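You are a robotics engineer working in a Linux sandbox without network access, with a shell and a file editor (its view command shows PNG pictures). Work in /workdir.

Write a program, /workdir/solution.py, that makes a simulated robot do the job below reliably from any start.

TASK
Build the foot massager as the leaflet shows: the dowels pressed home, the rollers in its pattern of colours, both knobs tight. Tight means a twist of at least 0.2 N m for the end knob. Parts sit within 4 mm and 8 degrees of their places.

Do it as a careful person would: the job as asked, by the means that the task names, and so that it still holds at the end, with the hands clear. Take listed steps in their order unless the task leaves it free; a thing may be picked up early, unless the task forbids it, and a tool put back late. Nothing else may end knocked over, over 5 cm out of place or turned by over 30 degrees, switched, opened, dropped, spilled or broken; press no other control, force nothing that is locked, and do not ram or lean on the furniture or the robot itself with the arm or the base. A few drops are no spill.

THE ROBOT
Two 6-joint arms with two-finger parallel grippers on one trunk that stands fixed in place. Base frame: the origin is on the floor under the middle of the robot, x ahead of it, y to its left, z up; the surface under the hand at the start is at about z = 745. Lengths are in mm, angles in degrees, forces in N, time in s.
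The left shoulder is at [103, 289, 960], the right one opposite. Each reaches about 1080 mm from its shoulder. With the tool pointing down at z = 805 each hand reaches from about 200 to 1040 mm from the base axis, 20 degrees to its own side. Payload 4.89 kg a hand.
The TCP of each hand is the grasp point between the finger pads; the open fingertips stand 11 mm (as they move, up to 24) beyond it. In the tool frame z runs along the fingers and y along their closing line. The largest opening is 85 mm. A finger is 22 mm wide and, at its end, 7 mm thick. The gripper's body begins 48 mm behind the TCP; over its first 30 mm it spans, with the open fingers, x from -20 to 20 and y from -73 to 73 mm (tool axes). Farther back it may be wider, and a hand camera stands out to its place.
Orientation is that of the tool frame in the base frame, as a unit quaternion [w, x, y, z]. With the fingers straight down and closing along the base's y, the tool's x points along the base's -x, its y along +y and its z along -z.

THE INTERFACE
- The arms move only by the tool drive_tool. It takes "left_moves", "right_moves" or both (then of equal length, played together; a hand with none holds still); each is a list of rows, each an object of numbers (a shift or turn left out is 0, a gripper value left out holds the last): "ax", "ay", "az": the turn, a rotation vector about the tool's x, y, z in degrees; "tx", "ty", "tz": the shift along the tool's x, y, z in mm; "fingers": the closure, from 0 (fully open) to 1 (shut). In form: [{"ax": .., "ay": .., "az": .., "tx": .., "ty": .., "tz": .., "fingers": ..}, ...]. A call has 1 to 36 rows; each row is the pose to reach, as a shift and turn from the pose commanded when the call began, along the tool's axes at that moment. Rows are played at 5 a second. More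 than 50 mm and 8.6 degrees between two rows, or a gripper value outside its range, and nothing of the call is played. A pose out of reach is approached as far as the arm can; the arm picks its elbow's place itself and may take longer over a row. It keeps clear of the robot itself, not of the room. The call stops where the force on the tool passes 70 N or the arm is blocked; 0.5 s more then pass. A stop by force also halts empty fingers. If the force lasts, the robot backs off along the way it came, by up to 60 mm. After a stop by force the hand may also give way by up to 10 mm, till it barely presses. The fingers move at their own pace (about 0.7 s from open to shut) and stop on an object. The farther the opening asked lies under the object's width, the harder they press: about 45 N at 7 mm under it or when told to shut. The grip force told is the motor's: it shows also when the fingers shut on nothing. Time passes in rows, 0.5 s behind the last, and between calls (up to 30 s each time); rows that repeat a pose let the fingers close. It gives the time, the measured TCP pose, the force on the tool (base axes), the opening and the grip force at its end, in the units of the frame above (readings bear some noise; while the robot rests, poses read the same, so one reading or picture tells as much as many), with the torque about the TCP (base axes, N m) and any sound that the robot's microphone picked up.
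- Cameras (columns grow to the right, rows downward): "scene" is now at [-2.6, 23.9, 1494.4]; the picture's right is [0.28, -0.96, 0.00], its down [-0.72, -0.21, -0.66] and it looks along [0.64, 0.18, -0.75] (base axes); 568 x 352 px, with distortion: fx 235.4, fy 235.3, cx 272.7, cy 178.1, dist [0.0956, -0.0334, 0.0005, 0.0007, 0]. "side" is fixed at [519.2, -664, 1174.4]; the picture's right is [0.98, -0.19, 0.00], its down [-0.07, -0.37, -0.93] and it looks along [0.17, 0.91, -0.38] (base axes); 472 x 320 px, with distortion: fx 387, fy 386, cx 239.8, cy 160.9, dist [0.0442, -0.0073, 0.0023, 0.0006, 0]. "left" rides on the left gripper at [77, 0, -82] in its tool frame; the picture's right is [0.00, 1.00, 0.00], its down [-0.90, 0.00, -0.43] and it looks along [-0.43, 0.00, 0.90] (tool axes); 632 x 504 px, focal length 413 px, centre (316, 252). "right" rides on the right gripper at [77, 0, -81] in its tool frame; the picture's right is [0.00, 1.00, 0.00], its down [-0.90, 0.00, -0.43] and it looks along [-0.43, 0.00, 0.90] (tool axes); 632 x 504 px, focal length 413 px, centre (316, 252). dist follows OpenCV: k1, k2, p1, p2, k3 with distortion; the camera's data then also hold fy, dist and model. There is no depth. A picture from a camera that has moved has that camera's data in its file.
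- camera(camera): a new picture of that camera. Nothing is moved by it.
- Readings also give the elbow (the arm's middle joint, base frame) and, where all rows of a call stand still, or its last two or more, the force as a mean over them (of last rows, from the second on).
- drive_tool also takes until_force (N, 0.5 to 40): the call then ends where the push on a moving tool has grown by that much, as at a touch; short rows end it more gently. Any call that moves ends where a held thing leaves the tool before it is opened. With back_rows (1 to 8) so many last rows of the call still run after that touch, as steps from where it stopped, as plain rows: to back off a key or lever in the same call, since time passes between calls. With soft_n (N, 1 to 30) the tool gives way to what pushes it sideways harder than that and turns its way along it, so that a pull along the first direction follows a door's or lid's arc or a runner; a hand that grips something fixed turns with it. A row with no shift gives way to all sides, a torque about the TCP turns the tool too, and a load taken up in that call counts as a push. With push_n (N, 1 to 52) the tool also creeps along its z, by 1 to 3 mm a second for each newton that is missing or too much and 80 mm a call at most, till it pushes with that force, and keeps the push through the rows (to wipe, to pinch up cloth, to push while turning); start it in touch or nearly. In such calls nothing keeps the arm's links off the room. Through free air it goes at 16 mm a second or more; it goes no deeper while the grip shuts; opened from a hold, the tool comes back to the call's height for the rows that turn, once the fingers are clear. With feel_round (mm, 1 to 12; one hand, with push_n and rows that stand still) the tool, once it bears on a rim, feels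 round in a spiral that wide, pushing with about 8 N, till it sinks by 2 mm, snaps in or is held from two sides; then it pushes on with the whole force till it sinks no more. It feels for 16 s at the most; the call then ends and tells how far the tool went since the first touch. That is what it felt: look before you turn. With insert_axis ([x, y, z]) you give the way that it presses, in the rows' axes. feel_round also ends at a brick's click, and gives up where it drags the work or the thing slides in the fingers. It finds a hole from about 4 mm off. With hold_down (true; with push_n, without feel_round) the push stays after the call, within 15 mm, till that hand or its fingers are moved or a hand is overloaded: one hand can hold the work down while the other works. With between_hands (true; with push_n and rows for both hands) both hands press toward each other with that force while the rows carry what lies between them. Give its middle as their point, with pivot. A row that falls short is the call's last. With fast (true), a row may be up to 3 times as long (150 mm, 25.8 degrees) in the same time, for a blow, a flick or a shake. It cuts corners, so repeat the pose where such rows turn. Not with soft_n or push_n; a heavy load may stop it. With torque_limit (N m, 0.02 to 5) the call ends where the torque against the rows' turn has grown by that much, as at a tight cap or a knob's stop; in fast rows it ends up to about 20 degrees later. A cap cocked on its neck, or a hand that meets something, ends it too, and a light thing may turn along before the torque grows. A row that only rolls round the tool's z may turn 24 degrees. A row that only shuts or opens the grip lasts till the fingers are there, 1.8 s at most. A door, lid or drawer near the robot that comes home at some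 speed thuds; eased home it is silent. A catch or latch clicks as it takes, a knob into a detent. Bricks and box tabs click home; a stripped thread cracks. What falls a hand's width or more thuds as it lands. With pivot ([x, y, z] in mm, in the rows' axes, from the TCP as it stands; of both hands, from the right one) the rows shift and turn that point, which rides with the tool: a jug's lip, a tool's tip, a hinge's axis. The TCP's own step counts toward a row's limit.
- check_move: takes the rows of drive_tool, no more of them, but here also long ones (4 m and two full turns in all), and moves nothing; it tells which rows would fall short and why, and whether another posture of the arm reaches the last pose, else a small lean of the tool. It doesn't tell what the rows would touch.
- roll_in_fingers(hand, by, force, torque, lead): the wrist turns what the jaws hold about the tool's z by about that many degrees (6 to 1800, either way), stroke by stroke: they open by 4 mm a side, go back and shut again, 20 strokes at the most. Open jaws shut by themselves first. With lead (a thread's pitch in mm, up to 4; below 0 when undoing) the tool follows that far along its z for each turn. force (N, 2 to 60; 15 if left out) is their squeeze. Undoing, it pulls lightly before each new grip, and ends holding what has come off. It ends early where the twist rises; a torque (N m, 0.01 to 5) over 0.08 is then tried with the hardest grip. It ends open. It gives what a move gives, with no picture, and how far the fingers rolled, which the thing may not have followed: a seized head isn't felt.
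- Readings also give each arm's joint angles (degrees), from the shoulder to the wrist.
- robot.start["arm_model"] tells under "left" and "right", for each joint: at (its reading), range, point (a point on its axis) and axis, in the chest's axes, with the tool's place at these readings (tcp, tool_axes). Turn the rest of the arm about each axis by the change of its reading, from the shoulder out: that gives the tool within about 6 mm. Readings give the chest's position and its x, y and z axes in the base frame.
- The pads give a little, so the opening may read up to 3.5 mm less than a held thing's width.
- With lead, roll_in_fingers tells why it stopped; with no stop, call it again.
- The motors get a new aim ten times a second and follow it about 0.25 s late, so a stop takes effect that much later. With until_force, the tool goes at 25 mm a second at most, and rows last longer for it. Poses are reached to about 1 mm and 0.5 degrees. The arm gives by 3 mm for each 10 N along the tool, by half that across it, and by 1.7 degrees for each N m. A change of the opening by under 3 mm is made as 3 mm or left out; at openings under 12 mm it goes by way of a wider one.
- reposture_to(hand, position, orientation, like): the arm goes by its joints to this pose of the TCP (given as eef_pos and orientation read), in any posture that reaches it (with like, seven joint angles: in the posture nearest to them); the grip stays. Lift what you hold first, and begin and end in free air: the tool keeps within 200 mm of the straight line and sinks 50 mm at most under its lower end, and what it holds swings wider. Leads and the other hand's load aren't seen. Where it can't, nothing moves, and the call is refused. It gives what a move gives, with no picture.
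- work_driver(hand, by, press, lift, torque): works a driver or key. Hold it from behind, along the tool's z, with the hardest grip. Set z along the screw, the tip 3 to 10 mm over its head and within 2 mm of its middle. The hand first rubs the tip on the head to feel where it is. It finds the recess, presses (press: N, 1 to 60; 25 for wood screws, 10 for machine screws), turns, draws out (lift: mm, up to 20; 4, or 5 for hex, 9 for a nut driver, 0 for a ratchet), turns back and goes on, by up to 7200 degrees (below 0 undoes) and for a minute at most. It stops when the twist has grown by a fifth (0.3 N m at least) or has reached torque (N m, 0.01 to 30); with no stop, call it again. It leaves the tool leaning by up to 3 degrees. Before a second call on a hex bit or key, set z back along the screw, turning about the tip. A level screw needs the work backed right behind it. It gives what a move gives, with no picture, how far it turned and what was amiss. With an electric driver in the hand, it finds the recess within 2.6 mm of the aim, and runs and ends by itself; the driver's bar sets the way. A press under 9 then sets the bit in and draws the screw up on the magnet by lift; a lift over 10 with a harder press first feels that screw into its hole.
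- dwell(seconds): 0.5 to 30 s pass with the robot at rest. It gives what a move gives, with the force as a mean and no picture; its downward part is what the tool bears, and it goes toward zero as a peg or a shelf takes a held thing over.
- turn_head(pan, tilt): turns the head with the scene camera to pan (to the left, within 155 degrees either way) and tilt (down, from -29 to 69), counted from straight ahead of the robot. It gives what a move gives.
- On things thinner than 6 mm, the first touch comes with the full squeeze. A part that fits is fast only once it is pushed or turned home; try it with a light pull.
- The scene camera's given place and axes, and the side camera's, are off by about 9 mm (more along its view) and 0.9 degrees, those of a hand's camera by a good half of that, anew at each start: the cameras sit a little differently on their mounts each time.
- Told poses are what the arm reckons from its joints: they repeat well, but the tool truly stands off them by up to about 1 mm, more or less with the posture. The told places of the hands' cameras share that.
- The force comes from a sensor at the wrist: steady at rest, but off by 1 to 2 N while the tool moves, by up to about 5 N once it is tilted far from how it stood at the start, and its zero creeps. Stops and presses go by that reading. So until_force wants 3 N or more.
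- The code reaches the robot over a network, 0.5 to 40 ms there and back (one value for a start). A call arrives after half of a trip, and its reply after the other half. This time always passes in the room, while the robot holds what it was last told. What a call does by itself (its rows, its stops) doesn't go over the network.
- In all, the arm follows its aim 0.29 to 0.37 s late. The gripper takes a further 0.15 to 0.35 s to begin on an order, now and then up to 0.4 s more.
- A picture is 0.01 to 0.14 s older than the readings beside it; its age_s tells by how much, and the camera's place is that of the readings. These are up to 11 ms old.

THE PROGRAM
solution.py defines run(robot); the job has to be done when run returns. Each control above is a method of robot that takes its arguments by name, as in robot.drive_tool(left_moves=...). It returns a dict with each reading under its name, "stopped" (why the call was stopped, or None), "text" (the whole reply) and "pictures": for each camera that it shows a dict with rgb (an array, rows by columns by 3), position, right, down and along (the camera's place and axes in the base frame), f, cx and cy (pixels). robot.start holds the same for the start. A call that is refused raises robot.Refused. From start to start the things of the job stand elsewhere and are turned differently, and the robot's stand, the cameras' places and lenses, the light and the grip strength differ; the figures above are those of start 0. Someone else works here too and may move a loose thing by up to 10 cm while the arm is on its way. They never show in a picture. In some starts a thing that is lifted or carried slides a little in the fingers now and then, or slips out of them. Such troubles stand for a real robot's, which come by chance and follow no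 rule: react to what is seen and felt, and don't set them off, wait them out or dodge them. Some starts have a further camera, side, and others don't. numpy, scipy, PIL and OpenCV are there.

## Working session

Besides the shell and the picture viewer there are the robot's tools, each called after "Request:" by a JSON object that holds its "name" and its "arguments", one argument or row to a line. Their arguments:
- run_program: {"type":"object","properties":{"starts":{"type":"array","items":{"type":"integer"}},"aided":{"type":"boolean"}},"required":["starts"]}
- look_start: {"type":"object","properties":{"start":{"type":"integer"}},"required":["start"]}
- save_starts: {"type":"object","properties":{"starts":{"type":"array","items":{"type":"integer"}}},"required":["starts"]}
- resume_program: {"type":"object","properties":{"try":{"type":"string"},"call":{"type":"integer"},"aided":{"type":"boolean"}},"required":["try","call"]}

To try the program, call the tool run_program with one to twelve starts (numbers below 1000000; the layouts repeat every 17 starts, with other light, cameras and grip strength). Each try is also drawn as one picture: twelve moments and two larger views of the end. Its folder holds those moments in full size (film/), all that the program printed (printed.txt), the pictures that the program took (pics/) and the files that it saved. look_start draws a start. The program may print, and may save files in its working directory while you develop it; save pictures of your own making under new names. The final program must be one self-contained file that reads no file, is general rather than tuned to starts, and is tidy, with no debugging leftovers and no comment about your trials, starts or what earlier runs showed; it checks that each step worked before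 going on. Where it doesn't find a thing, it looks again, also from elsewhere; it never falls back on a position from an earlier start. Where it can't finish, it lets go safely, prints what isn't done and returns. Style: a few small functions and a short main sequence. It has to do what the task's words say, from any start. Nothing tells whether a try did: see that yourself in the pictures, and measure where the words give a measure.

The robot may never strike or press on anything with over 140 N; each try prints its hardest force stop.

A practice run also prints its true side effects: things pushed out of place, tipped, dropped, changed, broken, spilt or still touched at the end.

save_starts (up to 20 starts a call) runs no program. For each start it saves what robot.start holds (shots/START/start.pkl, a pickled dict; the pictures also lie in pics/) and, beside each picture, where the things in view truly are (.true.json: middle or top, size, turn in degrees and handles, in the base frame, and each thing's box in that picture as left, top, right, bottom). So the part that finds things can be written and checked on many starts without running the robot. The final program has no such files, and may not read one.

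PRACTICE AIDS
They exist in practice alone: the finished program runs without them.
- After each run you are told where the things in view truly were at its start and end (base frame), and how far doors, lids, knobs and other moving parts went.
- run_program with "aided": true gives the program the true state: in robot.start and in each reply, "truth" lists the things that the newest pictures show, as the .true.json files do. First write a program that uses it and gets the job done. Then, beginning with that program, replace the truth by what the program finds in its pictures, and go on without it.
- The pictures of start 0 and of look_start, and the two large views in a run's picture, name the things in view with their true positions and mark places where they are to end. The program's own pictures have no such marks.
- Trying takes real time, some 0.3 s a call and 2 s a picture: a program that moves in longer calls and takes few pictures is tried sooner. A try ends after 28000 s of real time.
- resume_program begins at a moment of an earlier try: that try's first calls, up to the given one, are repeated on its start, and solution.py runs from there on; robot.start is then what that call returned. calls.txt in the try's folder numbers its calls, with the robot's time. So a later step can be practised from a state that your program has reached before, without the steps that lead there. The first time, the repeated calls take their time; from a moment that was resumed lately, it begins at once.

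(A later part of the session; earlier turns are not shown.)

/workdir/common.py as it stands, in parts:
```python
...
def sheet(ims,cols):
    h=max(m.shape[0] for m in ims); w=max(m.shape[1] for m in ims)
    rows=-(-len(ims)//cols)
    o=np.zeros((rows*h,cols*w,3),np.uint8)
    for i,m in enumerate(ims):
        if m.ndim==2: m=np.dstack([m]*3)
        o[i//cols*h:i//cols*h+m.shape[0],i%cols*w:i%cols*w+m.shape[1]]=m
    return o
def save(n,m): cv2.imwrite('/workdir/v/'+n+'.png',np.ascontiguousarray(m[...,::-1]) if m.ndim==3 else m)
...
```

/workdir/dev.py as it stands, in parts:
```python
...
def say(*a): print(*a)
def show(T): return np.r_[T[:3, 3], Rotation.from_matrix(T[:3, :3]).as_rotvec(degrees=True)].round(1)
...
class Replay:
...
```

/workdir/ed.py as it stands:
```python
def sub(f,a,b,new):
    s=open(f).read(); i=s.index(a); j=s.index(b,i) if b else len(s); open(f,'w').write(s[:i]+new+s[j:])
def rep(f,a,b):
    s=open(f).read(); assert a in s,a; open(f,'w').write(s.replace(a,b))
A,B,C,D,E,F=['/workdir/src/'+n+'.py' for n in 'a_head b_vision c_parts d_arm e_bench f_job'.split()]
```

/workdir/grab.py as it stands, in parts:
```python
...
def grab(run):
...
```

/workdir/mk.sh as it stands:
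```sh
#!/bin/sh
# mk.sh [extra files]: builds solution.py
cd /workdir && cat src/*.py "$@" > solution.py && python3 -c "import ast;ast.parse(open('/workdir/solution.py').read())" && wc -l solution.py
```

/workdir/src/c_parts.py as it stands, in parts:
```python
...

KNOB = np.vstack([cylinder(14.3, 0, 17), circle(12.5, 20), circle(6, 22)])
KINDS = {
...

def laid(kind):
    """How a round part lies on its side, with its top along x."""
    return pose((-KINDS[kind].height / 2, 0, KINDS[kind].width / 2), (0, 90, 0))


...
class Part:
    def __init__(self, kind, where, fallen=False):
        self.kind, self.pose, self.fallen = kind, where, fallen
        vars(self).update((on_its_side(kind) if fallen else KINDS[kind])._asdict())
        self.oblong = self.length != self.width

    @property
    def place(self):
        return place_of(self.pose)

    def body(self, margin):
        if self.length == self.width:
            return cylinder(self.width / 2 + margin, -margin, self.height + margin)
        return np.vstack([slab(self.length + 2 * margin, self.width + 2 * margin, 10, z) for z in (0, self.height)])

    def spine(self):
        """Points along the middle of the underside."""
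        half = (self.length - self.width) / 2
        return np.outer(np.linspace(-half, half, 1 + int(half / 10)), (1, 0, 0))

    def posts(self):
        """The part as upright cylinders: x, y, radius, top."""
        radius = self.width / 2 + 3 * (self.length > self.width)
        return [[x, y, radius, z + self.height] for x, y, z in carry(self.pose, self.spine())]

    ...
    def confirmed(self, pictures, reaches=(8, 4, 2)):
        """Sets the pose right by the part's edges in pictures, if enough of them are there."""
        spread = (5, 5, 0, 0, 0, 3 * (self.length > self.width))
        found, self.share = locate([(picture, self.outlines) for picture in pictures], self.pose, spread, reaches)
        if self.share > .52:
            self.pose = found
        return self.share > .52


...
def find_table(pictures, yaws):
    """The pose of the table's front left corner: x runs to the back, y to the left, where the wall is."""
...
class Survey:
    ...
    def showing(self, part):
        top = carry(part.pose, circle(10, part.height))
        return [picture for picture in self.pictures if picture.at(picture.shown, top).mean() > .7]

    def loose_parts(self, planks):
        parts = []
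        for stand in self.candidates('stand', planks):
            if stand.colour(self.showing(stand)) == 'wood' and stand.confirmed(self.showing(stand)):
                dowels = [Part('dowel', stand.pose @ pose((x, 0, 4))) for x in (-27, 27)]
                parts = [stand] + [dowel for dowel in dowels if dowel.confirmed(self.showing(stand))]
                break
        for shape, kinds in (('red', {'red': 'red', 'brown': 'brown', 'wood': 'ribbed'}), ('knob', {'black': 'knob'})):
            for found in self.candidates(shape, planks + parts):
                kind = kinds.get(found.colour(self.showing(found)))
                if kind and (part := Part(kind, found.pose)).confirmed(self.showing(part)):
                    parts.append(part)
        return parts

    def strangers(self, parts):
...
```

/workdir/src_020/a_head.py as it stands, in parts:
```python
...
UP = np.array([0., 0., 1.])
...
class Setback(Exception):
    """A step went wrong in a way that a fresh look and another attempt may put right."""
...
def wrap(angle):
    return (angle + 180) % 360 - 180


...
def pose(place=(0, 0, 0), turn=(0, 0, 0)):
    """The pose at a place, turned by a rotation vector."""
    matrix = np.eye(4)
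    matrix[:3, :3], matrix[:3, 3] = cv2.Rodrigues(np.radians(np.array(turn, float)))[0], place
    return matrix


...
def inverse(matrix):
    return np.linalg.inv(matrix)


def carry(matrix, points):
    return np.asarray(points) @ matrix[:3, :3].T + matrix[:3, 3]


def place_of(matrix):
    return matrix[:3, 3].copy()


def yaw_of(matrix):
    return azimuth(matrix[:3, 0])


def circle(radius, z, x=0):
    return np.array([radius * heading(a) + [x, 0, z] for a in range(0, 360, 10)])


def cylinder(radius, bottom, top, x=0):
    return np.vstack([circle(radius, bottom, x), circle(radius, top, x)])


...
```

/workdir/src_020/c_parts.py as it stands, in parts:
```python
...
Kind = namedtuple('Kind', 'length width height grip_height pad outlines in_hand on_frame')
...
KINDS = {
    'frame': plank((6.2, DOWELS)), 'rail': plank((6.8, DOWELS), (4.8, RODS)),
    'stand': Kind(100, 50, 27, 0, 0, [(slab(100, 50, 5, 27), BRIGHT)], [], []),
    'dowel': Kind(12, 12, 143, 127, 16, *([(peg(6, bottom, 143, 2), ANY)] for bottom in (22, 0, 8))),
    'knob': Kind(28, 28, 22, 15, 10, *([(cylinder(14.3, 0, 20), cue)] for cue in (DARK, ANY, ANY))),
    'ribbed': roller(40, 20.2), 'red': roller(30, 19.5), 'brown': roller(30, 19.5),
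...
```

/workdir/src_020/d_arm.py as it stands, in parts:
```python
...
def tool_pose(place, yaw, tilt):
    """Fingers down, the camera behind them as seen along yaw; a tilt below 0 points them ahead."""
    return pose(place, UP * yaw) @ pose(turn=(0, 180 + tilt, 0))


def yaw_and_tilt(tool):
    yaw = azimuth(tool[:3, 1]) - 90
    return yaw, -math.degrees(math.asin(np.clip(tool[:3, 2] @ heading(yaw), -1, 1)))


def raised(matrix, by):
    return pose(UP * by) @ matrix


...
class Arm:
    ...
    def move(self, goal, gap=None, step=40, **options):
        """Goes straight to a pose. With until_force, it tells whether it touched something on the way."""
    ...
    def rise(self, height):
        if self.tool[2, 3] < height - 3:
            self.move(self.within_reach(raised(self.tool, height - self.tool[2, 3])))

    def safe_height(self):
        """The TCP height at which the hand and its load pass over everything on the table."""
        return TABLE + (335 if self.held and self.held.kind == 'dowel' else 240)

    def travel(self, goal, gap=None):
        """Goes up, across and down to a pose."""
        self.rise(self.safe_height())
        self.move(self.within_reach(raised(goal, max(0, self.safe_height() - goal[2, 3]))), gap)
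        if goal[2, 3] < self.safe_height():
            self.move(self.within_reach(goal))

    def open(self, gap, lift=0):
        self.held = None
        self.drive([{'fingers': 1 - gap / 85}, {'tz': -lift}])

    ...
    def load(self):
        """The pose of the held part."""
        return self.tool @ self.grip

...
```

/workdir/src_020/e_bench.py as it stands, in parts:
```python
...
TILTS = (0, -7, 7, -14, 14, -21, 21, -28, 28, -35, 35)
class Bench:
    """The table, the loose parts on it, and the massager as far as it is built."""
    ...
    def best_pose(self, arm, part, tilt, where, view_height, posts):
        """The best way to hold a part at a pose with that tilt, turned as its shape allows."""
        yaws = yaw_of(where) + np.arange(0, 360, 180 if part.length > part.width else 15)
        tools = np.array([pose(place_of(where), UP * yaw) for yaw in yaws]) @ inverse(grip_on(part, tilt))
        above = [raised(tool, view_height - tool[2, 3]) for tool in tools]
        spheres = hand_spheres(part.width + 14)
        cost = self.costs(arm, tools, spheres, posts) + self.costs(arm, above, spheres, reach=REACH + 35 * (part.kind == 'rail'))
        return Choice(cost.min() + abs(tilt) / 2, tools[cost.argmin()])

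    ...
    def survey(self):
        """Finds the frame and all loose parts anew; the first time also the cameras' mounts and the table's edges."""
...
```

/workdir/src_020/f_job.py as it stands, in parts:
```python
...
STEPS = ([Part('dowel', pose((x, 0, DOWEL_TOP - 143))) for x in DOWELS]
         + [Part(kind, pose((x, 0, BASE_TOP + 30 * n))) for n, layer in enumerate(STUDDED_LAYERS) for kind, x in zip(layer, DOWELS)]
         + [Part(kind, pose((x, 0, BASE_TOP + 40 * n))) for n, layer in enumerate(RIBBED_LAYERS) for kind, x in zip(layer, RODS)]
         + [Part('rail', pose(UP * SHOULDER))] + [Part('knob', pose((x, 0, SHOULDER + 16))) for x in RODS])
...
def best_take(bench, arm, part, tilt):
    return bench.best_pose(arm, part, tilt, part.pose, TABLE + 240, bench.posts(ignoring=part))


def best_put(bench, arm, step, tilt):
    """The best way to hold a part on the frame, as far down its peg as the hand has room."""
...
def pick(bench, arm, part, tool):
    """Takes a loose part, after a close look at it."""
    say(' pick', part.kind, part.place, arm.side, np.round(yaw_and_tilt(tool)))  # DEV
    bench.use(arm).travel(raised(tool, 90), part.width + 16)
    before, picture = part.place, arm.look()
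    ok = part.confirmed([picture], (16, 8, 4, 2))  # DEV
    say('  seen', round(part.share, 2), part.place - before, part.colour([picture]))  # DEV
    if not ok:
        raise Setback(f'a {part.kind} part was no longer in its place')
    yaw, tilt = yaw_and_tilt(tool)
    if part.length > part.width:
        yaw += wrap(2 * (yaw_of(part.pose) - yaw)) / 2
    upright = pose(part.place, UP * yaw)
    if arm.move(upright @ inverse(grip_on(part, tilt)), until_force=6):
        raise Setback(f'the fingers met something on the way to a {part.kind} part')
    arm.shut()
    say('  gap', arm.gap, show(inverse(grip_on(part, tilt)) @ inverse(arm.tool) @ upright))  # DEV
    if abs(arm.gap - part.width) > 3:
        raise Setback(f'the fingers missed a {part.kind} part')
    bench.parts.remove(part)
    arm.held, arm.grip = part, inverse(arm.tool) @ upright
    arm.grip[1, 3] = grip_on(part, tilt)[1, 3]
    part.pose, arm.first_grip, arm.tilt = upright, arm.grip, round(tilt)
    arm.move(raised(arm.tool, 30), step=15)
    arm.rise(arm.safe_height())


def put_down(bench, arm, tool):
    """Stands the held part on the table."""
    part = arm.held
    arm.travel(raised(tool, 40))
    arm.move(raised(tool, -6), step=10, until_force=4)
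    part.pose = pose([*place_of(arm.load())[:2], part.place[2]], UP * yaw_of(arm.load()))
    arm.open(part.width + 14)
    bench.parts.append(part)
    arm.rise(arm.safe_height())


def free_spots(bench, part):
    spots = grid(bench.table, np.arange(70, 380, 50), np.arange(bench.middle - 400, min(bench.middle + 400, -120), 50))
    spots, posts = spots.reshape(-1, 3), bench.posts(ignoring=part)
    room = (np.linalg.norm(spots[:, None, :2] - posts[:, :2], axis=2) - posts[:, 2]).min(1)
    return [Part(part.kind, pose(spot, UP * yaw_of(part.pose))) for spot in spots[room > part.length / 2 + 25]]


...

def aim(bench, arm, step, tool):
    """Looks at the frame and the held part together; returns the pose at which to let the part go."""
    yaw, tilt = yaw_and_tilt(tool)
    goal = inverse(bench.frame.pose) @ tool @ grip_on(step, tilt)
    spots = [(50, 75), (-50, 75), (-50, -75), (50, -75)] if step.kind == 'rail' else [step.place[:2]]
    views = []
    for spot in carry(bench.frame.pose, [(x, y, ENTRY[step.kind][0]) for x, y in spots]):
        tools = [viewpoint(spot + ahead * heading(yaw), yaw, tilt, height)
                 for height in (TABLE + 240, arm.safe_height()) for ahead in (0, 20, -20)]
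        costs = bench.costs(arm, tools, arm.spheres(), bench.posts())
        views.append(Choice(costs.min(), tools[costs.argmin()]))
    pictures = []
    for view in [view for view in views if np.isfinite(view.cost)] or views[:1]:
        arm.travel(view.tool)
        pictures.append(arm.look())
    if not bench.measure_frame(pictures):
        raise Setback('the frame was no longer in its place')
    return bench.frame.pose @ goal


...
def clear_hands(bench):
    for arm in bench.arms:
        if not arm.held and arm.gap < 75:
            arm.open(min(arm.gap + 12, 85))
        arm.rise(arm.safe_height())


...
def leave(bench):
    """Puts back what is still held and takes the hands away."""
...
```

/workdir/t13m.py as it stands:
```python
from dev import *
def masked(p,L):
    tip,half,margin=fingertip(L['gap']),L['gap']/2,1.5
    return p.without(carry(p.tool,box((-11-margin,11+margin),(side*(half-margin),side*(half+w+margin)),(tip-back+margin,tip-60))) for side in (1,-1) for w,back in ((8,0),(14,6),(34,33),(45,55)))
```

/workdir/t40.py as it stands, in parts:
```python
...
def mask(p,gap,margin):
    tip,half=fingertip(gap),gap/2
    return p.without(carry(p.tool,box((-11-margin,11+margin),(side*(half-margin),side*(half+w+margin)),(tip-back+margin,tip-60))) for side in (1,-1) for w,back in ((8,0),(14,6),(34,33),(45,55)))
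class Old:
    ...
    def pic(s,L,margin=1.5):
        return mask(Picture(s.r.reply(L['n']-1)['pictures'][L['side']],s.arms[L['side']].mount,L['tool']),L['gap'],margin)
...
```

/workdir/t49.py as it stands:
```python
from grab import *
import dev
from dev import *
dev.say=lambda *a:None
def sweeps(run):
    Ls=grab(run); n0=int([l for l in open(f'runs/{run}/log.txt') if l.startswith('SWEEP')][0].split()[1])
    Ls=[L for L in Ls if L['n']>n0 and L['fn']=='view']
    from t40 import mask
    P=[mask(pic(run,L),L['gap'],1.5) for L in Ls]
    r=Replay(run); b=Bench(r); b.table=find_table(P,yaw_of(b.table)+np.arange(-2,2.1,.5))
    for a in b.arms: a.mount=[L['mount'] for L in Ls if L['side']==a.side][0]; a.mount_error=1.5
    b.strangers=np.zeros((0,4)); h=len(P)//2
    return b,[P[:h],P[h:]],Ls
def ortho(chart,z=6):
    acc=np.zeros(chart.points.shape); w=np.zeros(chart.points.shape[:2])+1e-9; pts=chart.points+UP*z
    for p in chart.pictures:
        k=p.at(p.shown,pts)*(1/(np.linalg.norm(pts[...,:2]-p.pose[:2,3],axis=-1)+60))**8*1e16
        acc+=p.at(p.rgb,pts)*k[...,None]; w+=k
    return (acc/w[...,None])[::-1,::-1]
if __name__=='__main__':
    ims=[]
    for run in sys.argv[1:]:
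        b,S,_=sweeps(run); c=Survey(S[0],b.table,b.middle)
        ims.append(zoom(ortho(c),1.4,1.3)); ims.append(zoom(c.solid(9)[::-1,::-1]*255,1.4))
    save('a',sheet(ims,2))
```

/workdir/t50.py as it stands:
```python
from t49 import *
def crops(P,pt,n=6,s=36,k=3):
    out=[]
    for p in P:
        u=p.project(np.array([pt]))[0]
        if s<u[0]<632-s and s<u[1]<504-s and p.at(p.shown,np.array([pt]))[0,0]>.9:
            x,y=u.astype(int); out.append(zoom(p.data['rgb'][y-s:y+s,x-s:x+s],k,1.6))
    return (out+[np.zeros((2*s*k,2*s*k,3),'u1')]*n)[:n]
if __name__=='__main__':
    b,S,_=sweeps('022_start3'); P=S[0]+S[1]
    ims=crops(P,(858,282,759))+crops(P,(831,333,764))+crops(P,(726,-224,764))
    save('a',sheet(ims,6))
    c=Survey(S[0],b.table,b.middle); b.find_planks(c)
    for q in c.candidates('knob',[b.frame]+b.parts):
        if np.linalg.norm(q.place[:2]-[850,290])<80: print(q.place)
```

```bash
cd /workdir && cat > e2.py <<'E'
from ed import *
rep(C,"cylinder(14.3, 0, 17), circle(12.5, 20), circle(6, 22)","cylinder(14.3, 0, 19), circle(12.5, 21), circle(5, 23)")
sub(C,"def laid(kind):","    @property",'''def toppled(kind, quarters):
    """The pose of a round part that has fallen over by quarter turns, its top toward x."""
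    upright = KINDS[kind]
    middle = (upright.width if quarters == 1 else upright.height) / 2
    return pose(UP * middle, (0, 90 * quarters, 0)) @ pose(-UP * upright.height / 2)


def fallen_kind(kind, quarters):
    _, width, height = KINDS[kind][:3]
    body, cue = KINDS[kind].outlines[0]
    outlines = [[(carry(toppled(kind, quarters), body), cue)]] * 3
    if quarters == 2:
        return Kind(width, width, height, height / 2, 7, 15, *outlines)
    return Kind(height, width, width, width / 2, 7, 360 if kind == 'knob' else 180, *outlines)


class Part:
    """A part at a pose; fallen counts the quarter turns by which it is not upright."""

    def __init__(self, kind, where, fallen=0):
        self.kind, self.pose, self.fallen, self.share = kind, where, fallen, 0
        vars(self).update((fallen_kind(kind, fallen) if fallen else KINDS[kind])._asdict())
        self.oblong = self.length != self.width

''')
rep(C,"        if self.length == self.width:\n            return cylinder","        if not self.oblong:\n            return cylinder")
rep(C,"half = (self.length - self.width) / 2","half = max(self.length - self.width, 0) / 2")
rep(C,"3 * (self.length > self.width)\n        return [[x","3 * self.oblong\n        return [[x")
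rep(C,"spread = (5, 5, 0, 0, 0, 3 * (self.length > self.width))","spread = (5, 5, 0, 0, 0, self.oblong * (15 if self.fallen else 3))")
rep(C,"""                if kind and (part := Part(kind, found.pose)).confirmed(self.showing(part)):
                    parts.append(part)
        return parts
""","""                if kind and (part := self.as_it_lies(kind, found.pose)):
                    parts.append(part)
        return parts

    def as_it_lies(self, kind, where):
        \"\"\"A round part at about a place, upright or fallen over, whichever fits the pictures best; or None.\"\"\"
        upright = Part(kind, where)
        pictures = self.showing(upright)
        parts = [upright] * upright.confirmed(pictures)
        if upright.share < .8:
            guesses = [Part(kind, where @ pose(turn=UP * yaw), 1) for yaw in range(0, fallen_kind(kind, 1).symmetry, 30)]
            guesses += [Part(kind, where, 2)] * (kind == 'knob')
            parts += [part for part in guesses if part.confirmed(pictures, (8, 4, 2, 2)) and part.share > upright.share + .08]
        return max(parts, key=lambda part: part.share, default=None)
""")
rep(C,"        return self.share > .52\n","        return bool(self.share > .52)\n")
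rep(E,"np.arange(0, 360, 180 if part.length > part.width else 15)","np.arange(0, 360, part.symmetry)")
rep(F,"""    if part.length > part.width:
        yaw += wrap(2 * (yaw_of(part.pose) - yaw)) / 2
    upright = pose(part.place, UP * yaw)
""","""    upright = part.pose @ pose(turn=UP * part.symmetry * round((yaw - yaw_of(part.pose)) / part.symmetry))
""")
rep(F,"""    arm.travel(raised(tool, 40))
    arm.move(raised(tool, -6), step=10, until_force=4)
""","""    tool = raised(tool, part.place[2] - (tool @ arm.grip)[2, 3])
    arm.travel(raised(tool, 40))
    arm.move(raised(tool, -6), step=10, until_force=4)
""")
rep(F,"UP * yaw_of(arm.load()))\n    arm.open","UP * yaw_of(arm.load()))\n    say('  down', part.kind, show(arm.load()), arm.force)  # DEV\n    arm.open")
sub(F,"    return [Part(part.kind, pose(spot","def aim(",'''    return [Part(part.kind, pose(spot, UP * yaw), part.fallen) for spot in spots[room > part.length / 2 + 25]
            for yaw in range(0, part.symmetry, 45)]


def take(bench, parts, uses):
    """Takes one of some parts by a hold (arm, tilt) whose use costs little, if need be by way of a free spot."""
    holds = [*product(bench.arms, TILTS), *uses]
    takes = {(part, hold): best_take(bench, hold[0], part, hold[1]) for part in parts for hold in dict.fromkeys(holds)}
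    away = {part: np.linalg.norm(part.place - bench.frame.place) / 25 for part in parts}
    part, hold = min(product(parts, uses), key=lambda way: takes[way].cost + uses[way[1]] + away[way[0]])
    say(' cost', np.round([takes[part, hold].cost, uses[hold]]))  # DEV
    if np.isfinite(takes[part, hold].cost + uses[hold]):
        bench.holds_tried.append(hold)
        pick(bench, hold[0], part, takes[part, hold].tool)
        return hold[0]
    (part, (arm, tilt)), (user, user_tilt) = min(takes, key=lambda way: takes[way].cost), min(uses, key=uses.get)
    spots = [(best_take(bench, arm, spot, tilt).cost + best_take(bench, user, spot, user_tilt).cost
              + np.linalg.norm(spot.place - part.place) / 50, spot) for spot in free_spots(bench, part)]
    cost, spot = min(spots, key=cost_of, default=(np.inf, None))
    say(' relay', cost, takes[part, (arm, tilt)].cost, uses[user, user_tilt])  # DEV
    if part.kind == 'dowel' or np.isinf(cost + takes[part, (arm, tilt)].cost + uses[user, user_tilt]):
        raise Setback(f'no {part.kind} part could be reached')
    pick(bench, arm, part, takes[part, (arm, tilt)].tool)
    put_down(bench, arm, best_take(bench, arm, spot, tilt).tool)
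    pick(bench, user, part, best_take(bench, user, part, user_tilt).tool)
    return user


def stand_up(bench, part):
    """Turns a fallen part a quarter turn back: the hand takes it tilted one way and puts it down tilted the other."""
    arm = take(bench, [part], {(arm, 50): np.linalg.norm(part.place - arm.base) / 100 for arm in bench.arms})
    arm.held, arm.tilt = Part(part.kind, part.pose, part.fallen - 1), arm.tilt - 90
    arm.grip = arm.grip @ toppled(part.kind, part.fallen) @ inverse(toppled(part.kind, arm.held.fallen))
    put_aside(bench, arm)


def put_aside(bench, arm):
    """Puts the held part on a free spot near where it was."""
    ways = [(best_take(bench, arm, spot, arm.tilt), np.linalg.norm(spot.place - arm.held.place))
            for spot in free_spots(bench, arm.held)]
    way, _ = min(ways, key=lambda way: way[0].cost + way[1] / 50)
    if np.isinf(way.cost):
        raise Setback('there was no free spot on the table')
    put_down(bench, arm, way.tool)


def fetch(bench, step):
    """Gets an upright part for a step into a hand that can fit it."""
    for arm in bench.arms:
        if arm.held:
            return arm
    while parts := [part for part in bench.parts if part.kind == step.kind]:
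        if upright := [part for part in parts if not part.fallen]:
            return take(bench, upright, {(arm, tilt): best_put(bench, arm, step, tilt).cost + 5 * (arm is not bench.working)
                                         + 8 * bench.holds_tried.count((arm, tilt)) for arm, tilt in product(bench.arms, TILTS)})
        stand_up(bench, max(parts, key=lambda part: part.share))
    raise Setback(f'no {step.kind} part was found')


''')
E
python3 e2.py; cat > t52.py <<'E'
from t49 import *
from collections import Counter
for run in sys.argv[1:]:
    b,S,Ls=sweeps(run); T={}
    for L in Ls:
        for t in L['truth'] or []: T[tuple(np.round(np.array(t['centre'][:2])/8))]=t
    for P in S:
        t0=time.time(); b.sweep=lambda:{0:P}; b.survey()
        print(run,dict(Counter(p.kind for p in b.parts)),round(time.time()-t0,1))
        for p in b.parts:
            t=min(T.values(),key=lambda t:np.linalg.norm(p.place[:2]-t['centre'][:2])); d=p.place[:2]-t['centre'][:2]; near=np.linalg.norm(d)<15
            if p.fallen or near and t['tilt']%180>20 or p.share<.7: print('   ',p.kind,p.fallen,round(p.share,2),p.place[:2].round(),round(yaw_of(p.pose)),(d.round(1),t['tilt'],t['yaw']) if near else '')
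        print('    missed',[(t['name'],t['centre']) for t in T.values() if 'roller' in t['name'] and min(np.linalg.norm(p.place[:2]-t['centre'][:2]) for p in b.parts)>10])
E
python3 t52.py 022_start0 022_start2 022_start3 022_start9
```

```text
022_start0 {'rail': 1, 'stand': 1, 'dowel': 2, 'red': 4, 'ribbed': 5, 'brown': 4, 'knob': 2} 2.7
    red 0 0.69 [517. -83.] 0 
    ribbed 1 0.72 [583.  -3.] 153 (array([0.2, 0.5]), 90, -116.0)
    brown 1 0.86 [786. 526.] 153 
    missed [('ribbed roller', [259.0, 425.0, 35.0]), ('red studded roller', [552.0, -93.0, 760.0]), ('brown studded roller', [788.0, 448.0, 760.0])]
022_start0 {'rail': 1, 'stand': 1, 'dowel': 2, 'red': 4, 'brown': 4, 'ribbed': 5, 'knob': 2} 3.0
    ribbed 1 0.74 [583.  -1.] 153 (array([0.5, 1.9]), 90, -116.0)
    brown 1 0.87 [787. 526.] 153 
    missed [('ribbed roller', [259.0, 425.0, 35.0]), ('red studded roller', [552.0, -93.0, 760.0]), ('brown studded roller', [788.0, 448.0, 760.0])]
022_start2 {'rail': 1, 'stand': 1, 'dowel': 2, 'ribbed': 6, 'brown': 4, 'red': 4, 'knob': 3} 3.7
    rail 0 0.66 [907. 283.] 59 (array([-0.8,  1.2]), 0, 59.0)
    red 1 0.73 [689. -15.] 32 (array([ 1. , -1.1]), 90, 122.0)
    brown 1 0.74 [603. 458.] 13 (array([-0.8,  0.5]), 90, -76.0)
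    red 0 0.69 [675. 201.] 0 (array([ 0.9, -0.2]), 0, 43.0)
    ribbed 1 0.55 [652. 167.] -24 (array([1.3, 0.4]), 90, -115.0)
    knob 1 0.55 [ 850. -218.] -179 
    missed []
022_start2 {'rail': 1, 'stand': 1, 'dowel': 2, 'ribbed': 6, 'brown': 4, 'red': 4, 'knob': 2} 4.6
    stand 0 0.67 [957. -33.] 87 
    red 0 0.68 [755. 414.] 0 (array([-0.4,  0.5]), 0, -148.0)
    brown 0 0.64 [929. 124.] 0 (array([ 0.9, -1.2]), 0, -41.0)
    red 1 0.72 [688. -16.] 31 (array([ 0.3, -2.1]), 90, 122.0)
    brown 1 0.93 [603. 457.] 14 (array([-0.8,  0.2]), 90, -76.0)
    red 0 0.62 [675. 201.] 0 (array([ 0.6, -0. ]), 0, 43.0)
    ribbed 1 0.59 [652. 167.] 155 (array([0.6, 0. ]), 90, -115.0)
    missed []
022_start3 {'rail': 1, 'stand': 1, 'dowel': 2, 'red': 4, 'ribbed': 6, 'brown': 4, 'knob': 1} 3.1
    red 1 0.69 [ 727. -224.] 19 (array([ 0.5, -0.2]), 90, -73.0)
    ribbed 1 0.65 [611. 259.] 30 (array([-0.4, -0.8]), 90, -59.0)
    ribbed 1 0.82 [831. 333.] 59 (array([-0.2,  0.5]), 90, 149.0)
    knob 1 0.89 [859. 285.] -97 
    missed []
022_start3 {'rail': 1, 'stand': 1, 'dowel': 2, 'red': 4, 'ribbed': 6, 'brown': 4, 'knob': 1} 3.3
    ribbed 1 0.78 [831. 334.] 59 (array([-0.4,  0.7]), 90, 149.0)
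    red 1 0.85 [ 726. -224.] 18 (array([-0.2, -0.4]), 90, -73.0)
    ribbed 1 0.71 [610. 260.] 31 (array([-1. ,  0.4]), 90, -59.0)
    knob 1 0.79 [859. 286.] -99 
    missed []
022_start9 {'rail': 1, 'stand': 1, 'dowel': 2, 'red': 4, 'brown': 4, 'ribbed': 6, 'knob': 1} 3.3
    ribbed 1 0.69 [488.  71.] 146 (array([-1. ,  0.5]), 90, 56.0)
    ribbed 1 0.71 [ 603. -206.] 66 (array([-1. ,  0.9]), 90, -24.0)
    red 1 0.97 [452. -42.] 148 (array([-0.3,  0.2]), 90, 57.0)
    brown 1 0.79 [589. -51.] 142 (array([-1.3,  0.6]), 90, 53.0)
    knob 2 0.73 [643.   7.] 0 
    missed []
022_start9 {'rail': 1, 'stand': 1, 'dowel': 2, 'red': 4, 'ribbed': 6, 'brown': 4, 'knob': 1} 3.1
    ribbed 1 0.76 [ 604. -206.] 64 (array([0.1, 0.8]), 90, -24.0)
    ribbed 1 0.64 [488.  70.] 146 (array([-0.6,  0.2]), 90, 56.0)
    red 1 0.85 [452. -42.] 147 (array([0.4, 0.5]), 90, 57.0)
    brown 1 0.74 [590. -52.] -35 (array([0. , 0.4]), 90, 53.0)
    knob 2 0.77 [644.   6.] 0 
    missed []
```

```bash
cd /workdir && cat > t53.py <<'E'
# all recorded surveys with the current code: shares of knobs, and counts against what should be there
from t49 import *
from t50 import crops
from t40 import mask
from collections import Counter
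def surveys(run):
    Ls=grab(run); groups=[]; last=-9
    for L in Ls:
        if L['fn']!='view': continue
        if L['n']-last>8: groups.append([])
        groups[-1].append(L); last=L['n']
    groups=[g for g in groups if len(g)>=8]
    r=Replay(run); b=Bench(r); mounts={s:[L['mount'] for L in Ls if L['side']==s][-1] for s in ('left','right')}
    for i,g in enumerate(groups):
        P=[mask(pic(run,dict(L,mount=mounts[L['side']])),L['gap'],1.5) for L in g[-12:]]
        if not i: b.table=find_table(P,yaw_of(b.table)+np.arange(-2,2.1,.5)); b.strangers=np.zeros((0,4))
        b.fitted=[Part(k,T) for k,T in g[-1]['fitted']]; b.sweep=lambda:{0:P}; b.survey()
        yield b,P
if __name__=='__main__':
  ims=[]
  for run in sys.argv[1:]:
    for b,P in surveys(run):
        want=Counter(s.kind for s in STEPS[len(b.fitted):]); got=Counter(p.kind for p in b.parts if p.kind!='stand')
        print(run,len(b.fitted),'extra',dict(got-want),'missing',dict(want-got),'knobs',[(round(p.share,2),p.fallen,len(b.map.showing(p))) for p in b.parts if p.kind=='knob'],'low',[(p.kind,p.fallen,round(p.share,2)) for p in b.parts if p.kind!='knob' and (p.share<.62 or p.fallen)],flush=True)
        for p in b.parts:
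            if p.kind=='knob' and p.share<.65: ims+=crops(P,p.place+UP*11,4,50,2)
  if ims: save('a',sheet(ims,4))
E
timeout 570 python3 t53.py 019_start5 019_start6 019_start7 019_start8 019_start10 019_start11 020_start6 020_start8 020_start13 020_start14 020_start15 022_start2 2>&1 | sed 's/np.float64//g'
```

```text
019_start5 0 extra {} missing {} knobs [((1.0), 0, 5), ((1.0), 0, 8)] low []
019_start6 0 extra {} missing {} knobs [((0.91), 0, 4), ((0.85), 0, 7)] low []
019_start6 1 extra {} missing {'dowel': 1} knobs [((0.88), 0, 4), ((0.94), 0, 7)] low []
019_start6 16 extra {} missing {} knobs [((1.0), 0, 4), ((0.91), 0, 4)] low []
019_start7 0 extra {} missing {} knobs [((1.0), 0, 2), ((1.0), 0, 2)] low []
019_start7 1 extra {'knob': 1} missing {'dowel': 1} knobs [((1.0), 0, 4), ((1.0), 0, 3), ((0.58), 1, 1)] low []
019_start8 0 extra {} missing {} knobs [((0.74), 0, 5), ((0.83), 0, 4)] low [('brown', 0, (0.6))]
019_start8 0 extra {} missing {'dowel': 1} knobs [((0.67), 0, 4), ((0.77), 0, 5)] low []
019_start8 0 extra {} missing {'dowel': 1} knobs [((0.7), 0, 4), ((0.64), 0, 7)] low []
019_start10 0 extra {} missing {} knobs [((1.0), 0, 5), ((1.0), 0, 4)] low []
019_start10 0 extra {} missing {'dowel': 1} knobs [((0.96), 0, 4), ((1.0), 0, 7)] low []
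019_start10 0 extra {} missing {'dowel': 1} knobs [((0.97), 0, 4), ((1.0), 0, 3)] low []
019_start10 11 extra {} missing {} knobs [((1.0), 0, 7), ((1.0), 0, 6)] low []
019_start10 15 extra {'knob': 1} missing {} knobs [((0.99), 0, 4), ((0.99), 0, 3), ((0.56), 0, 2)] low []
019_start10 16 extra {} missing {'rail': 1} knobs [((0.65), 0, 4), ((0.74), 0, 4)] low []
Traceback (most recent call last):
  File "/workdir/t53.py", line 22, in <module>
    for b,P in surveys(run):
               ~~~~~~~^^^^^
  File "/workdir/t53.py", line 17, in surveys
    b.fitted=[Part(k,T) for k,T in g[-1]['fitted']]; b.sweep=lambda:{0:P}; b.survey()
                                                                           ~~~~~~~~^^
  File "/workdir/src/e_bench.py", line 136, in survey
    self.find_planks(Survey(pictures, self.table, self.middle))
    ~~~~~~~~~~~~~~~~^^^^^^^^^^^^^^^^^^^^^^^^^^^^^^^^^^^^^^^^^^^
  File "/workdir/src/e_bench.py", line 156, in find_planks
    raise Setback('the frame and the rail were not both found')
dev.Setback: the frame and the rail were not both found
```

```bash
cd /workdir && sed -i "s/b.sweep=lambda:{0:P}; b.survey()$/b.sweep=lambda:{0:P}\n        try: b.survey()\n        except Setback as e: print(run,'SETBACK',e,[L['n'] for L in g]); continue/" t53.py && sed -i "s/p.share<.65: ims/p.share<.68: ims/" t53.py && timeout 570 python3 t53.py 019_start7 019_start8 019_start10 019_start11 020_start6 020_start8 020_start13 020_start14 020_start15 022_start2 2>&1 | sed 's/np.float64//g' | tail -n +12
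```

```text
019_start10 SETBACK the frame and the rail were not both found [604, 606, 608, 610, 612, 614, 617, 619, 621, 623, 625, 627]
019_start11 0 extra {} missing {} knobs [((1.0), 0, 5), ((1.0), 0, 4)] low []
019_start11 16 extra {} missing {} knobs [((0.96), 0, 4), ((0.99), 0, 4)] low []
Setback: no ribbed part was found
020_start6 0 extra {} missing {'ribbed': 1} knobs [((0.87), 0, 4), ((0.82), 0, 7)] low []
020_start6 15 extra {} missing {} knobs [((0.77), 0, 4), ((0.9), 0, 5)] low []
Setback: a rail part slipped out of the fingers
020_start8 0 extra {} missing {} knobs [((0.97), 0, 5), ((0.99), 0, 4)] low []
020_start8 16 extra {} missing {} knobs [((0.99), 0, 4), ((0.83), 0, 5)] low []
Setback: a ribbed part slipped out of the fingers
Setback: the fingers missed a ribbed part
020_start13 0 extra {} missing {} knobs [((0.87), 0, 4), ((0.88), 0, 8)] low []
020_start13 12 extra {} missing {} knobs [((0.93), 0, 6), ((0.93), 0, 9)] low []
020_start13 13 extra {} missing {} knobs [((0.73), 0, 3), ((0.95), 0, 9)] low []
Setback: the fingers missed a red part
020_start14 0 extra {} missing {} knobs [((0.99), 0, 3), ((1.0), 0, 4)] low []
020_start14 3 extra {} missing {} knobs [((1.0), 0, 3), ((1.0), 0, 5)] low []
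Setback: a brown part slipped out of the fingers
020_start15 0 extra {} missing {} knobs [((0.99), 0, 7), ((0.9), 0, 5)] low []
020_start15 9 extra {} missing {} knobs [((0.96), 0, 9), ((1.0), 0, 8)] low []
022_start2 0 extra {} missing {} knobs [((0.69), 0, 5), ((0.83), 0, 8)] low []
022_start2 0 extra {} missing {} knobs [((0.73), 0, 6), ((0.77), 0, 3)] low [('red', 1, (0.72)), ('brown', 1, (0.93)), ('red', 0, (0.62)), ('ribbed', 1, (0.59))]
```

```bash
cd /workdir && grep -E "SETBACK|planks|survey|STEP" runs/019_start10/log.txt | tail -12 | cut -c1-170
```

```text
SETBACK 449 a ribbed part slipped out of the fingers
  planks [(array([900.8 ,  90.21, 745.02]), np.float64(0.44)), (array([730.37, 115.02, 744.51]), np.float64(0.83))]
  survey {'rail': 1, 'stand': 1, 'ribbed': 1, 'knob': 3}
STEP rail [  0.   0. 138.] call 497 t 848.2
SETBACK 512 the frame was no longer in its place
  planks [(array([730.56, 115.34, 744.81]), np.float64(0.84))]
  survey {'stand': 1, 'knob': 2}
SETBACK 599 a rail part would not go on
  planks [(array([729.99, 114.62, 745.32]), np.float64(0.85))]
  survey {'stand': 1, 'knob': 2}
STEP knob [ 81.   0. 154.] call 662 t 1054.1
STEP knob [-81.   0. 154.] call 731 t 1219.5
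```

View /workdir/v/a.png

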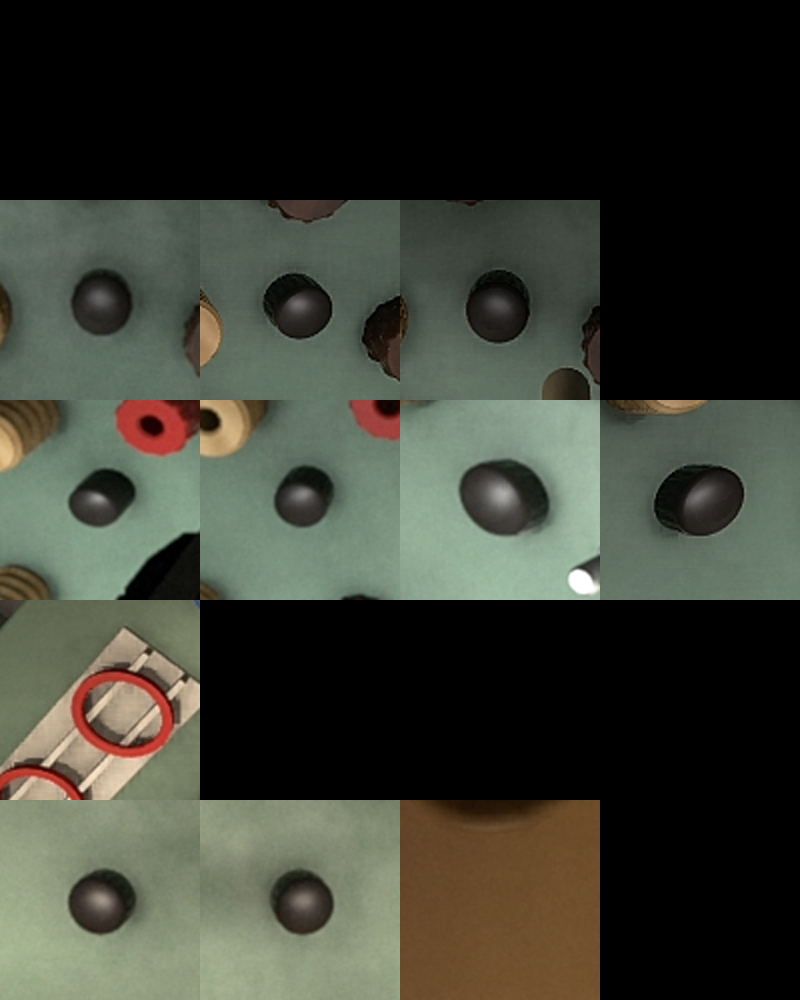

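```bash
cd /workdir && cat > e3.py <<'E'
from ed import *
rep(C,"""        return max(parts, key=lambda part: part.share, default=None)
""","""        parts = [part for part in parts if kind != 'knob' or part.share > .62]
        return max(parts, key=lambda part: part.share, default=None)
""")
E
python3 e3.py; cat > exp10.py <<'E'


def run(robot):
    bench = Bench(robot); bench.survey()
    rng = np.random.default_rng(int(abs(bench.frame.place[0]) * 10))
    def guarded(f, *a):
        try: f(*a); return True
        except (Setback, robot.Refused) as e:
            say('SETBACK', len(robot.calls), e)
            for a in bench.arms: a.held = None
            clear_hands(bench)
    def lay(kind):
        parts = [p for p in bench.parts if p.kind == kind and not p.fallen]
        ways = [(best_take(bench, a, p, 35), a, p) for a in bench.arms for p in parts]
        way, arm, part = min(ways, key=lambda w: w[0].cost + rng.uniform(0, 4))
        pick(bench, arm, part, way.tool)
        yaw, tilt = yaw_and_tilt(arm.tool)
        arm.move(tool_pose(place_of(arm.tool), yaw, tilt - 80))
        arm.move(pose(part.place + UP * 26 - place_of(arm.load())) @ arm.tool, until_force=5)
        arm.open(part.width + 20); say('DROP', kind, part.place, arm.heard); arm.heard = ''
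        arm.rise(arm.safe_height())
    for kind in ('ribbed', 'red', 'knob'): guarded(lay, kind)
    for n in range(2):
        say('SWEEP', len(robot.calls)); bench.survey()
        say('FOUND', len(bench.parts), [(p.kind, p.fallen, round(p.share, 2), p.place[:2].round(), round(yaw_of(p.pose))) for p in bench.parts if p.fallen])
        while n == 0 and (fallen := [p for p in bench.parts if p.fallen]):
            say('STAND', fallen[0].kind, len(robot.calls))
            if not guarded(stand_up, bench, fallen[0]) and fallen[0] in bench.parts: fallen[0].fallen = 0
    leave(bench)
E
./mk.sh exp10.py devlog.py
```

```text
1231 solution.py
```

Request:
{"name": "run_program", "arguments": {
  "starts": [1,2,3,9],
  "aided": true
}}

```text
start 1: the program ran to its end; ended at 194 s after 113 calls; force stops 0; side effects: fm knob0 on the floor; picture: runs/023_start1/film.png
truly, at the start (base frame, mm): massager frame middle [673.0, -333.0, 827.0], turned -135.0 degrees; ribbed roller middle [501.0, -399.0, 765.0], turned 156.0 degrees; ribbed roller middle [991.0, -174.0, 765.0], turned -24.0 degrees; ribbed roller middle [748.0, -352.0, 765.0], turned 35.0 degrees; brown studded roller middle [908.0, -102.0, 760.0], turned 21.0 degrees; red studded roller middle [753.0, -174.0, 760.0], turned -93.0 degrees; brown studded roller middle [573.0, -239.0, 760.0], turned -79.0 degrees; red studded roller middle [552.0, -500.0, 760.0], turned 59.0 degrees; red studded roller middle [822.0, -297.0, 760.0], turned -31.0 degrees; brown studded roller middle [382.0, -511.0, 760.0], turned -164.0 degrees; red studded roller middle [351.0, -594.0, 760.0], turned -101.0 degrees; brown studded roller middle [658.0, -224.0, 760.0], turned 32.0 degrees; ribbed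 roller middle [904.0, -208.0, 765.0], turned 129.0 degrees; ribbed roller middle [395.0, -431.0, 765.0], turned -30.0 degrees; ribbed roller middle [489.0, -617.0, 765.0], turned -35.0 degrees; side rail middle [911.0, -345.0, 753.0], turned -140.0 degrees
truly, at the end (base frame, mm): massager frame middle [673.0, -333.0, 827.0], turned -135.0 degrees; ribbed roller middle [501.0, -399.0, 765.0], turned 156.0 degrees; ribbed roller middle [991.0, -174.0, 765.0], turned -24.0 degrees; ribbed roller middle [748.0, -352.0, 765.0], turned 35.0 degrees; brown studded roller middle [908.0, -102.0, 760.0], turned 21.0 degrees; red studded roller middle [753.0, -174.0, 760.0], turned -93.0 degrees; brown studded roller middle [573.0, -239.0, 760.0], turned -79.0 degrees; red studded roller middle [493.0, -478.0, 760.0], turned 85.0 degrees; red studded roller middle [822.0, -297.0, 760.0], turned -31.0 degrees; brown studded roller middle [382.0, -511.0, 760.0], turned -164.0 degrees; red studded roller middle [351.0, -594.0, 760.0], turned -101.0 degrees; brown studded roller middle [658.0, -224.0, 760.0], turned 32.0 degrees; ribbed roller middle [904.0, -208.0, 765.0], turned 129.0 degrees; ribbed roller middle [-151.0, -135.0, 65.0], turned -123.0 degrees; ribbed roller middle [489.0, -617.0, 765.0], turned -35.0 degrees; side rail middle [911.0, -345.0, 753.0], turned -140.0 degrees

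start 2: the program ran to its end; ended at 320 s after 151 calls; force stops 0; side effects: none; picture: runs/023_start2/film.png
truly, at the start (base frame, mm): massager frame middle [781.0, 204.0, 827.0], turned -89.0 degrees; ribbed roller middle [659.0, 349.0, 765.0], turned 117.0 degrees; ribbed roller middle [715.0, 603.0, 765.0], turned -2.0 degrees; ribbed roller middle [843.0, -49.0, 765.0], turned -134.0 degrees; brown studded roller middle [714.0, 540.0, 760.0], turned 81.0 degrees; red studded roller middle [828.0, 435.0, 760.0], turned 114.0 degrees; brown studded roller middle [928.0, 125.0, 760.0], turned -41.0 degrees; red studded roller middle [709.0, 4.0, 760.0], turned 168.0 degrees; red studded roller middle [755.0, 414.0, 760.0], turned -148.0 degrees; brown studded roller middle [730.0, -142.0, 760.0], turned -152.0 degrees; red studded roller middle [673.0, 200.0, 760.0], turned 44.0 degrees; brown studded roller middle [632.0, 460.0, 760.0], turned -13.0 degrees; ribbed roller middle [829.0, 529.0, 765.0], turned 136.0 degrees; ribbed roller middle [674.0, 136.0, 765.0], turned -178.0 degrees; ribbed roller middle [638.0, 13.0, 765.0], turned 98.0 degrees; side rail middle [908.0, 282.0, 753.0], turned 59.0 degrees
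truly, at the end (base frame, mm):

start 3: the program ran to its end; ended at 270 s after 133 calls; force stops 0; side effects: fm knob0 on the floor; picture: runs/023_start3/film.png
truly, at the start (base frame, mm): massager frame middle [755.0, 146.0, 827.0], turned -93.0 degrees; ribbed roller middle [766.0, 306.0, 765.0], turned -163.0 degrees; ribbed roller middle [846.0, 282.0, 765.0], turned -105.0 degrees; ribbed roller middle [725.0, -32.0, 765.0], turned -123.0 degrees; brown studded roller middle [759.0, 399.0, 760.0], turned 57.0 degrees; red studded roller middle [628.0, -36.0, 760.0], turned 74.0 degrees; brown studded roller middle [938.0, -15.0, 760.0], turned -18.0 degrees; red studded roller middle [645.0, -124.0, 760.0], turned 105.0 degrees; red studded roller middle [985.0, 150.0, 760.0], turned -100.0 degrees; brown studded roller middle [789.0, -155.0, 760.0], turned 162.0 degrees; red studded roller middle [723.0, -129.0, 760.0], turned -152.0 degrees; brown studded roller middle [743.0, 522.0, 760.0], turned -55.0 degrees; ribbed roller middle [687.0, 314.0, 765.0], turned -45.0 degrees; ribbed roller middle [660.0, 242.0, 765.0], turned 114.0 degrees; ribbed roller middle [797.0, -6.0, 765.0], turned -180.0 degrees; side rail middle [915.0, 195.0, 753.0], turned -90.0 degrees
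truly, at the end (base frame, mm): massager frame middle [755.0, 146.0, 827.0], turned -93.0 degrees; ribbed roller middle [766.0, 306.0, 765.0], turned -163.0 degrees; ribbed roller middle [846.0, 282.0, 765.0], turned -105.0 degrees; ribbed roller middle [725.0, -32.0, 765.0], turned -123.0 degrees; brown studded roller middle [759.0, 399.0, 760.0], turned 57.0 degrees; red studded roller middle [655.0, 8.0, 760.0], turned -79.0 degrees; brown studded roller middle [938.0, -15.0, 760.0], turned -18.0 degrees; red studded roller middle [645.0, -124.0, 760.0], turned 105.0 degrees; red studded roller middle [985.0, 150.0, 760.0], turned -100.0 degrees; brown studded roller middle [789.0, -155.0, 760.0], turned 162.0 degrees; red studded roller middle [723.0, -129.0, 760.0], turned -152.0 degrees; brown studded roller middle [743.0, 522.0, 760.0], turned -55.0 degrees; ribbed roller middle [663.0, 313.0, 764.0], turned -90.0 degrees; ribbed roller middle [660.0, 242.0, 765.0], turned 114.0 degrees; ribbed roller middle [797.0, -6.0, 765.0], turned -180.0 degrees; side rail middle [915.0, 195.0, 753.0], turned -90.0 degrees

start 9: the program ran to its end; ended at 252 s after 132 calls; force stops 0; side effects: none; picture: runs/023_start9/film.png
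truly, at the start (base frame, mm): massager frame middle [619.0, 179.0, 827.0], turned -92.0 degrees; ribbed roller middle [663.0, 476.0, 765.0], turned -124.0 degrees; ribbed roller middle [575.0, 495.0, 765.0], turned 174.0 degrees; ribbed roller middle [621.0, -167.0, 765.0], turned 1.0 degrees; brown studded roller middle [533.0, 387.0, 760.0], turned 101.0 degrees; red studded roller middle [463.0, 182.0, 760.0], turned -150.0 degrees; brown studded roller middle [643.0, -16.0, 760.0], turned -114.0 degrees; red studded roller middle [518.0, -131.0, 760.0], turned 14.0 degrees; red studded roller middle [727.0, 412.0, 760.0], turned -11.0 degrees; brown studded roller middle [670.0, -95.0, 760.0], turned 110.0 degrees; red studded roller middle [493.0, -23.0, 760.0], turned 88.0 degrees; brown studded roller middle [628.0, 355.0, 760.0], turned 32.0 degrees; ribbed roller middle [537.0, 141.0, 765.0], turned 113.0 degrees; ribbed roller middle [730.0, -224.0, 765.0], turned 136.0 degrees; ribbed roller middle [513.0, 55.0, 765.0], turned 57.0 degrees; side rail middle [775.0, 207.0, 753.0], turned 74.0 degrees
truly, at the end (base frame, mm): massager frame middle [619.0, 179.0, 827.0], turned -92.0 degrees; ribbed roller middle [663.0, 476.0, 765.0], turned -124.0 degrees; ribbed roller middle [575.0, 495.0, 765.0], turned 174.0 degrees; ribbed roller middle [621.0, -167.0, 765.0], turned 1.0 degrees; brown studded roller middle [533.0, 387.0, 760.0], turned 101.0 degrees; red studded roller middle [448.0, 185.0, 764.0], turned -105.0 degrees; brown studded roller middle [643.0, -16.0, 760.0], turned -114.0 degrees; red studded roller middle [518.0, -131.0, 760.0], turned 14.0 degrees; red studded roller middle [727.0, 412.0, 760.0], turned -11.0 degrees; brown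 studded roller middle [670.0, -95.0, 760.0], turned 110.0 degrees; red studded roller middle [493.0, -23.0, 760.0], turned 88.0 degrees; brown studded roller middle [628.0, 355.0, 760.0], turned 32.0 degrees; ribbed roller middle [537.0, 141.0, 765.0], turned 113.0 degrees; ribbed roller middle [730.0, -224.0, 765.0], turned 136.0 degrees; ribbed roller middle [504.0, 66.0, 765.0], turned 155.0 degrees; side rail middle [775.0, 207.0, 753.0], turned 74.0 degrees
```

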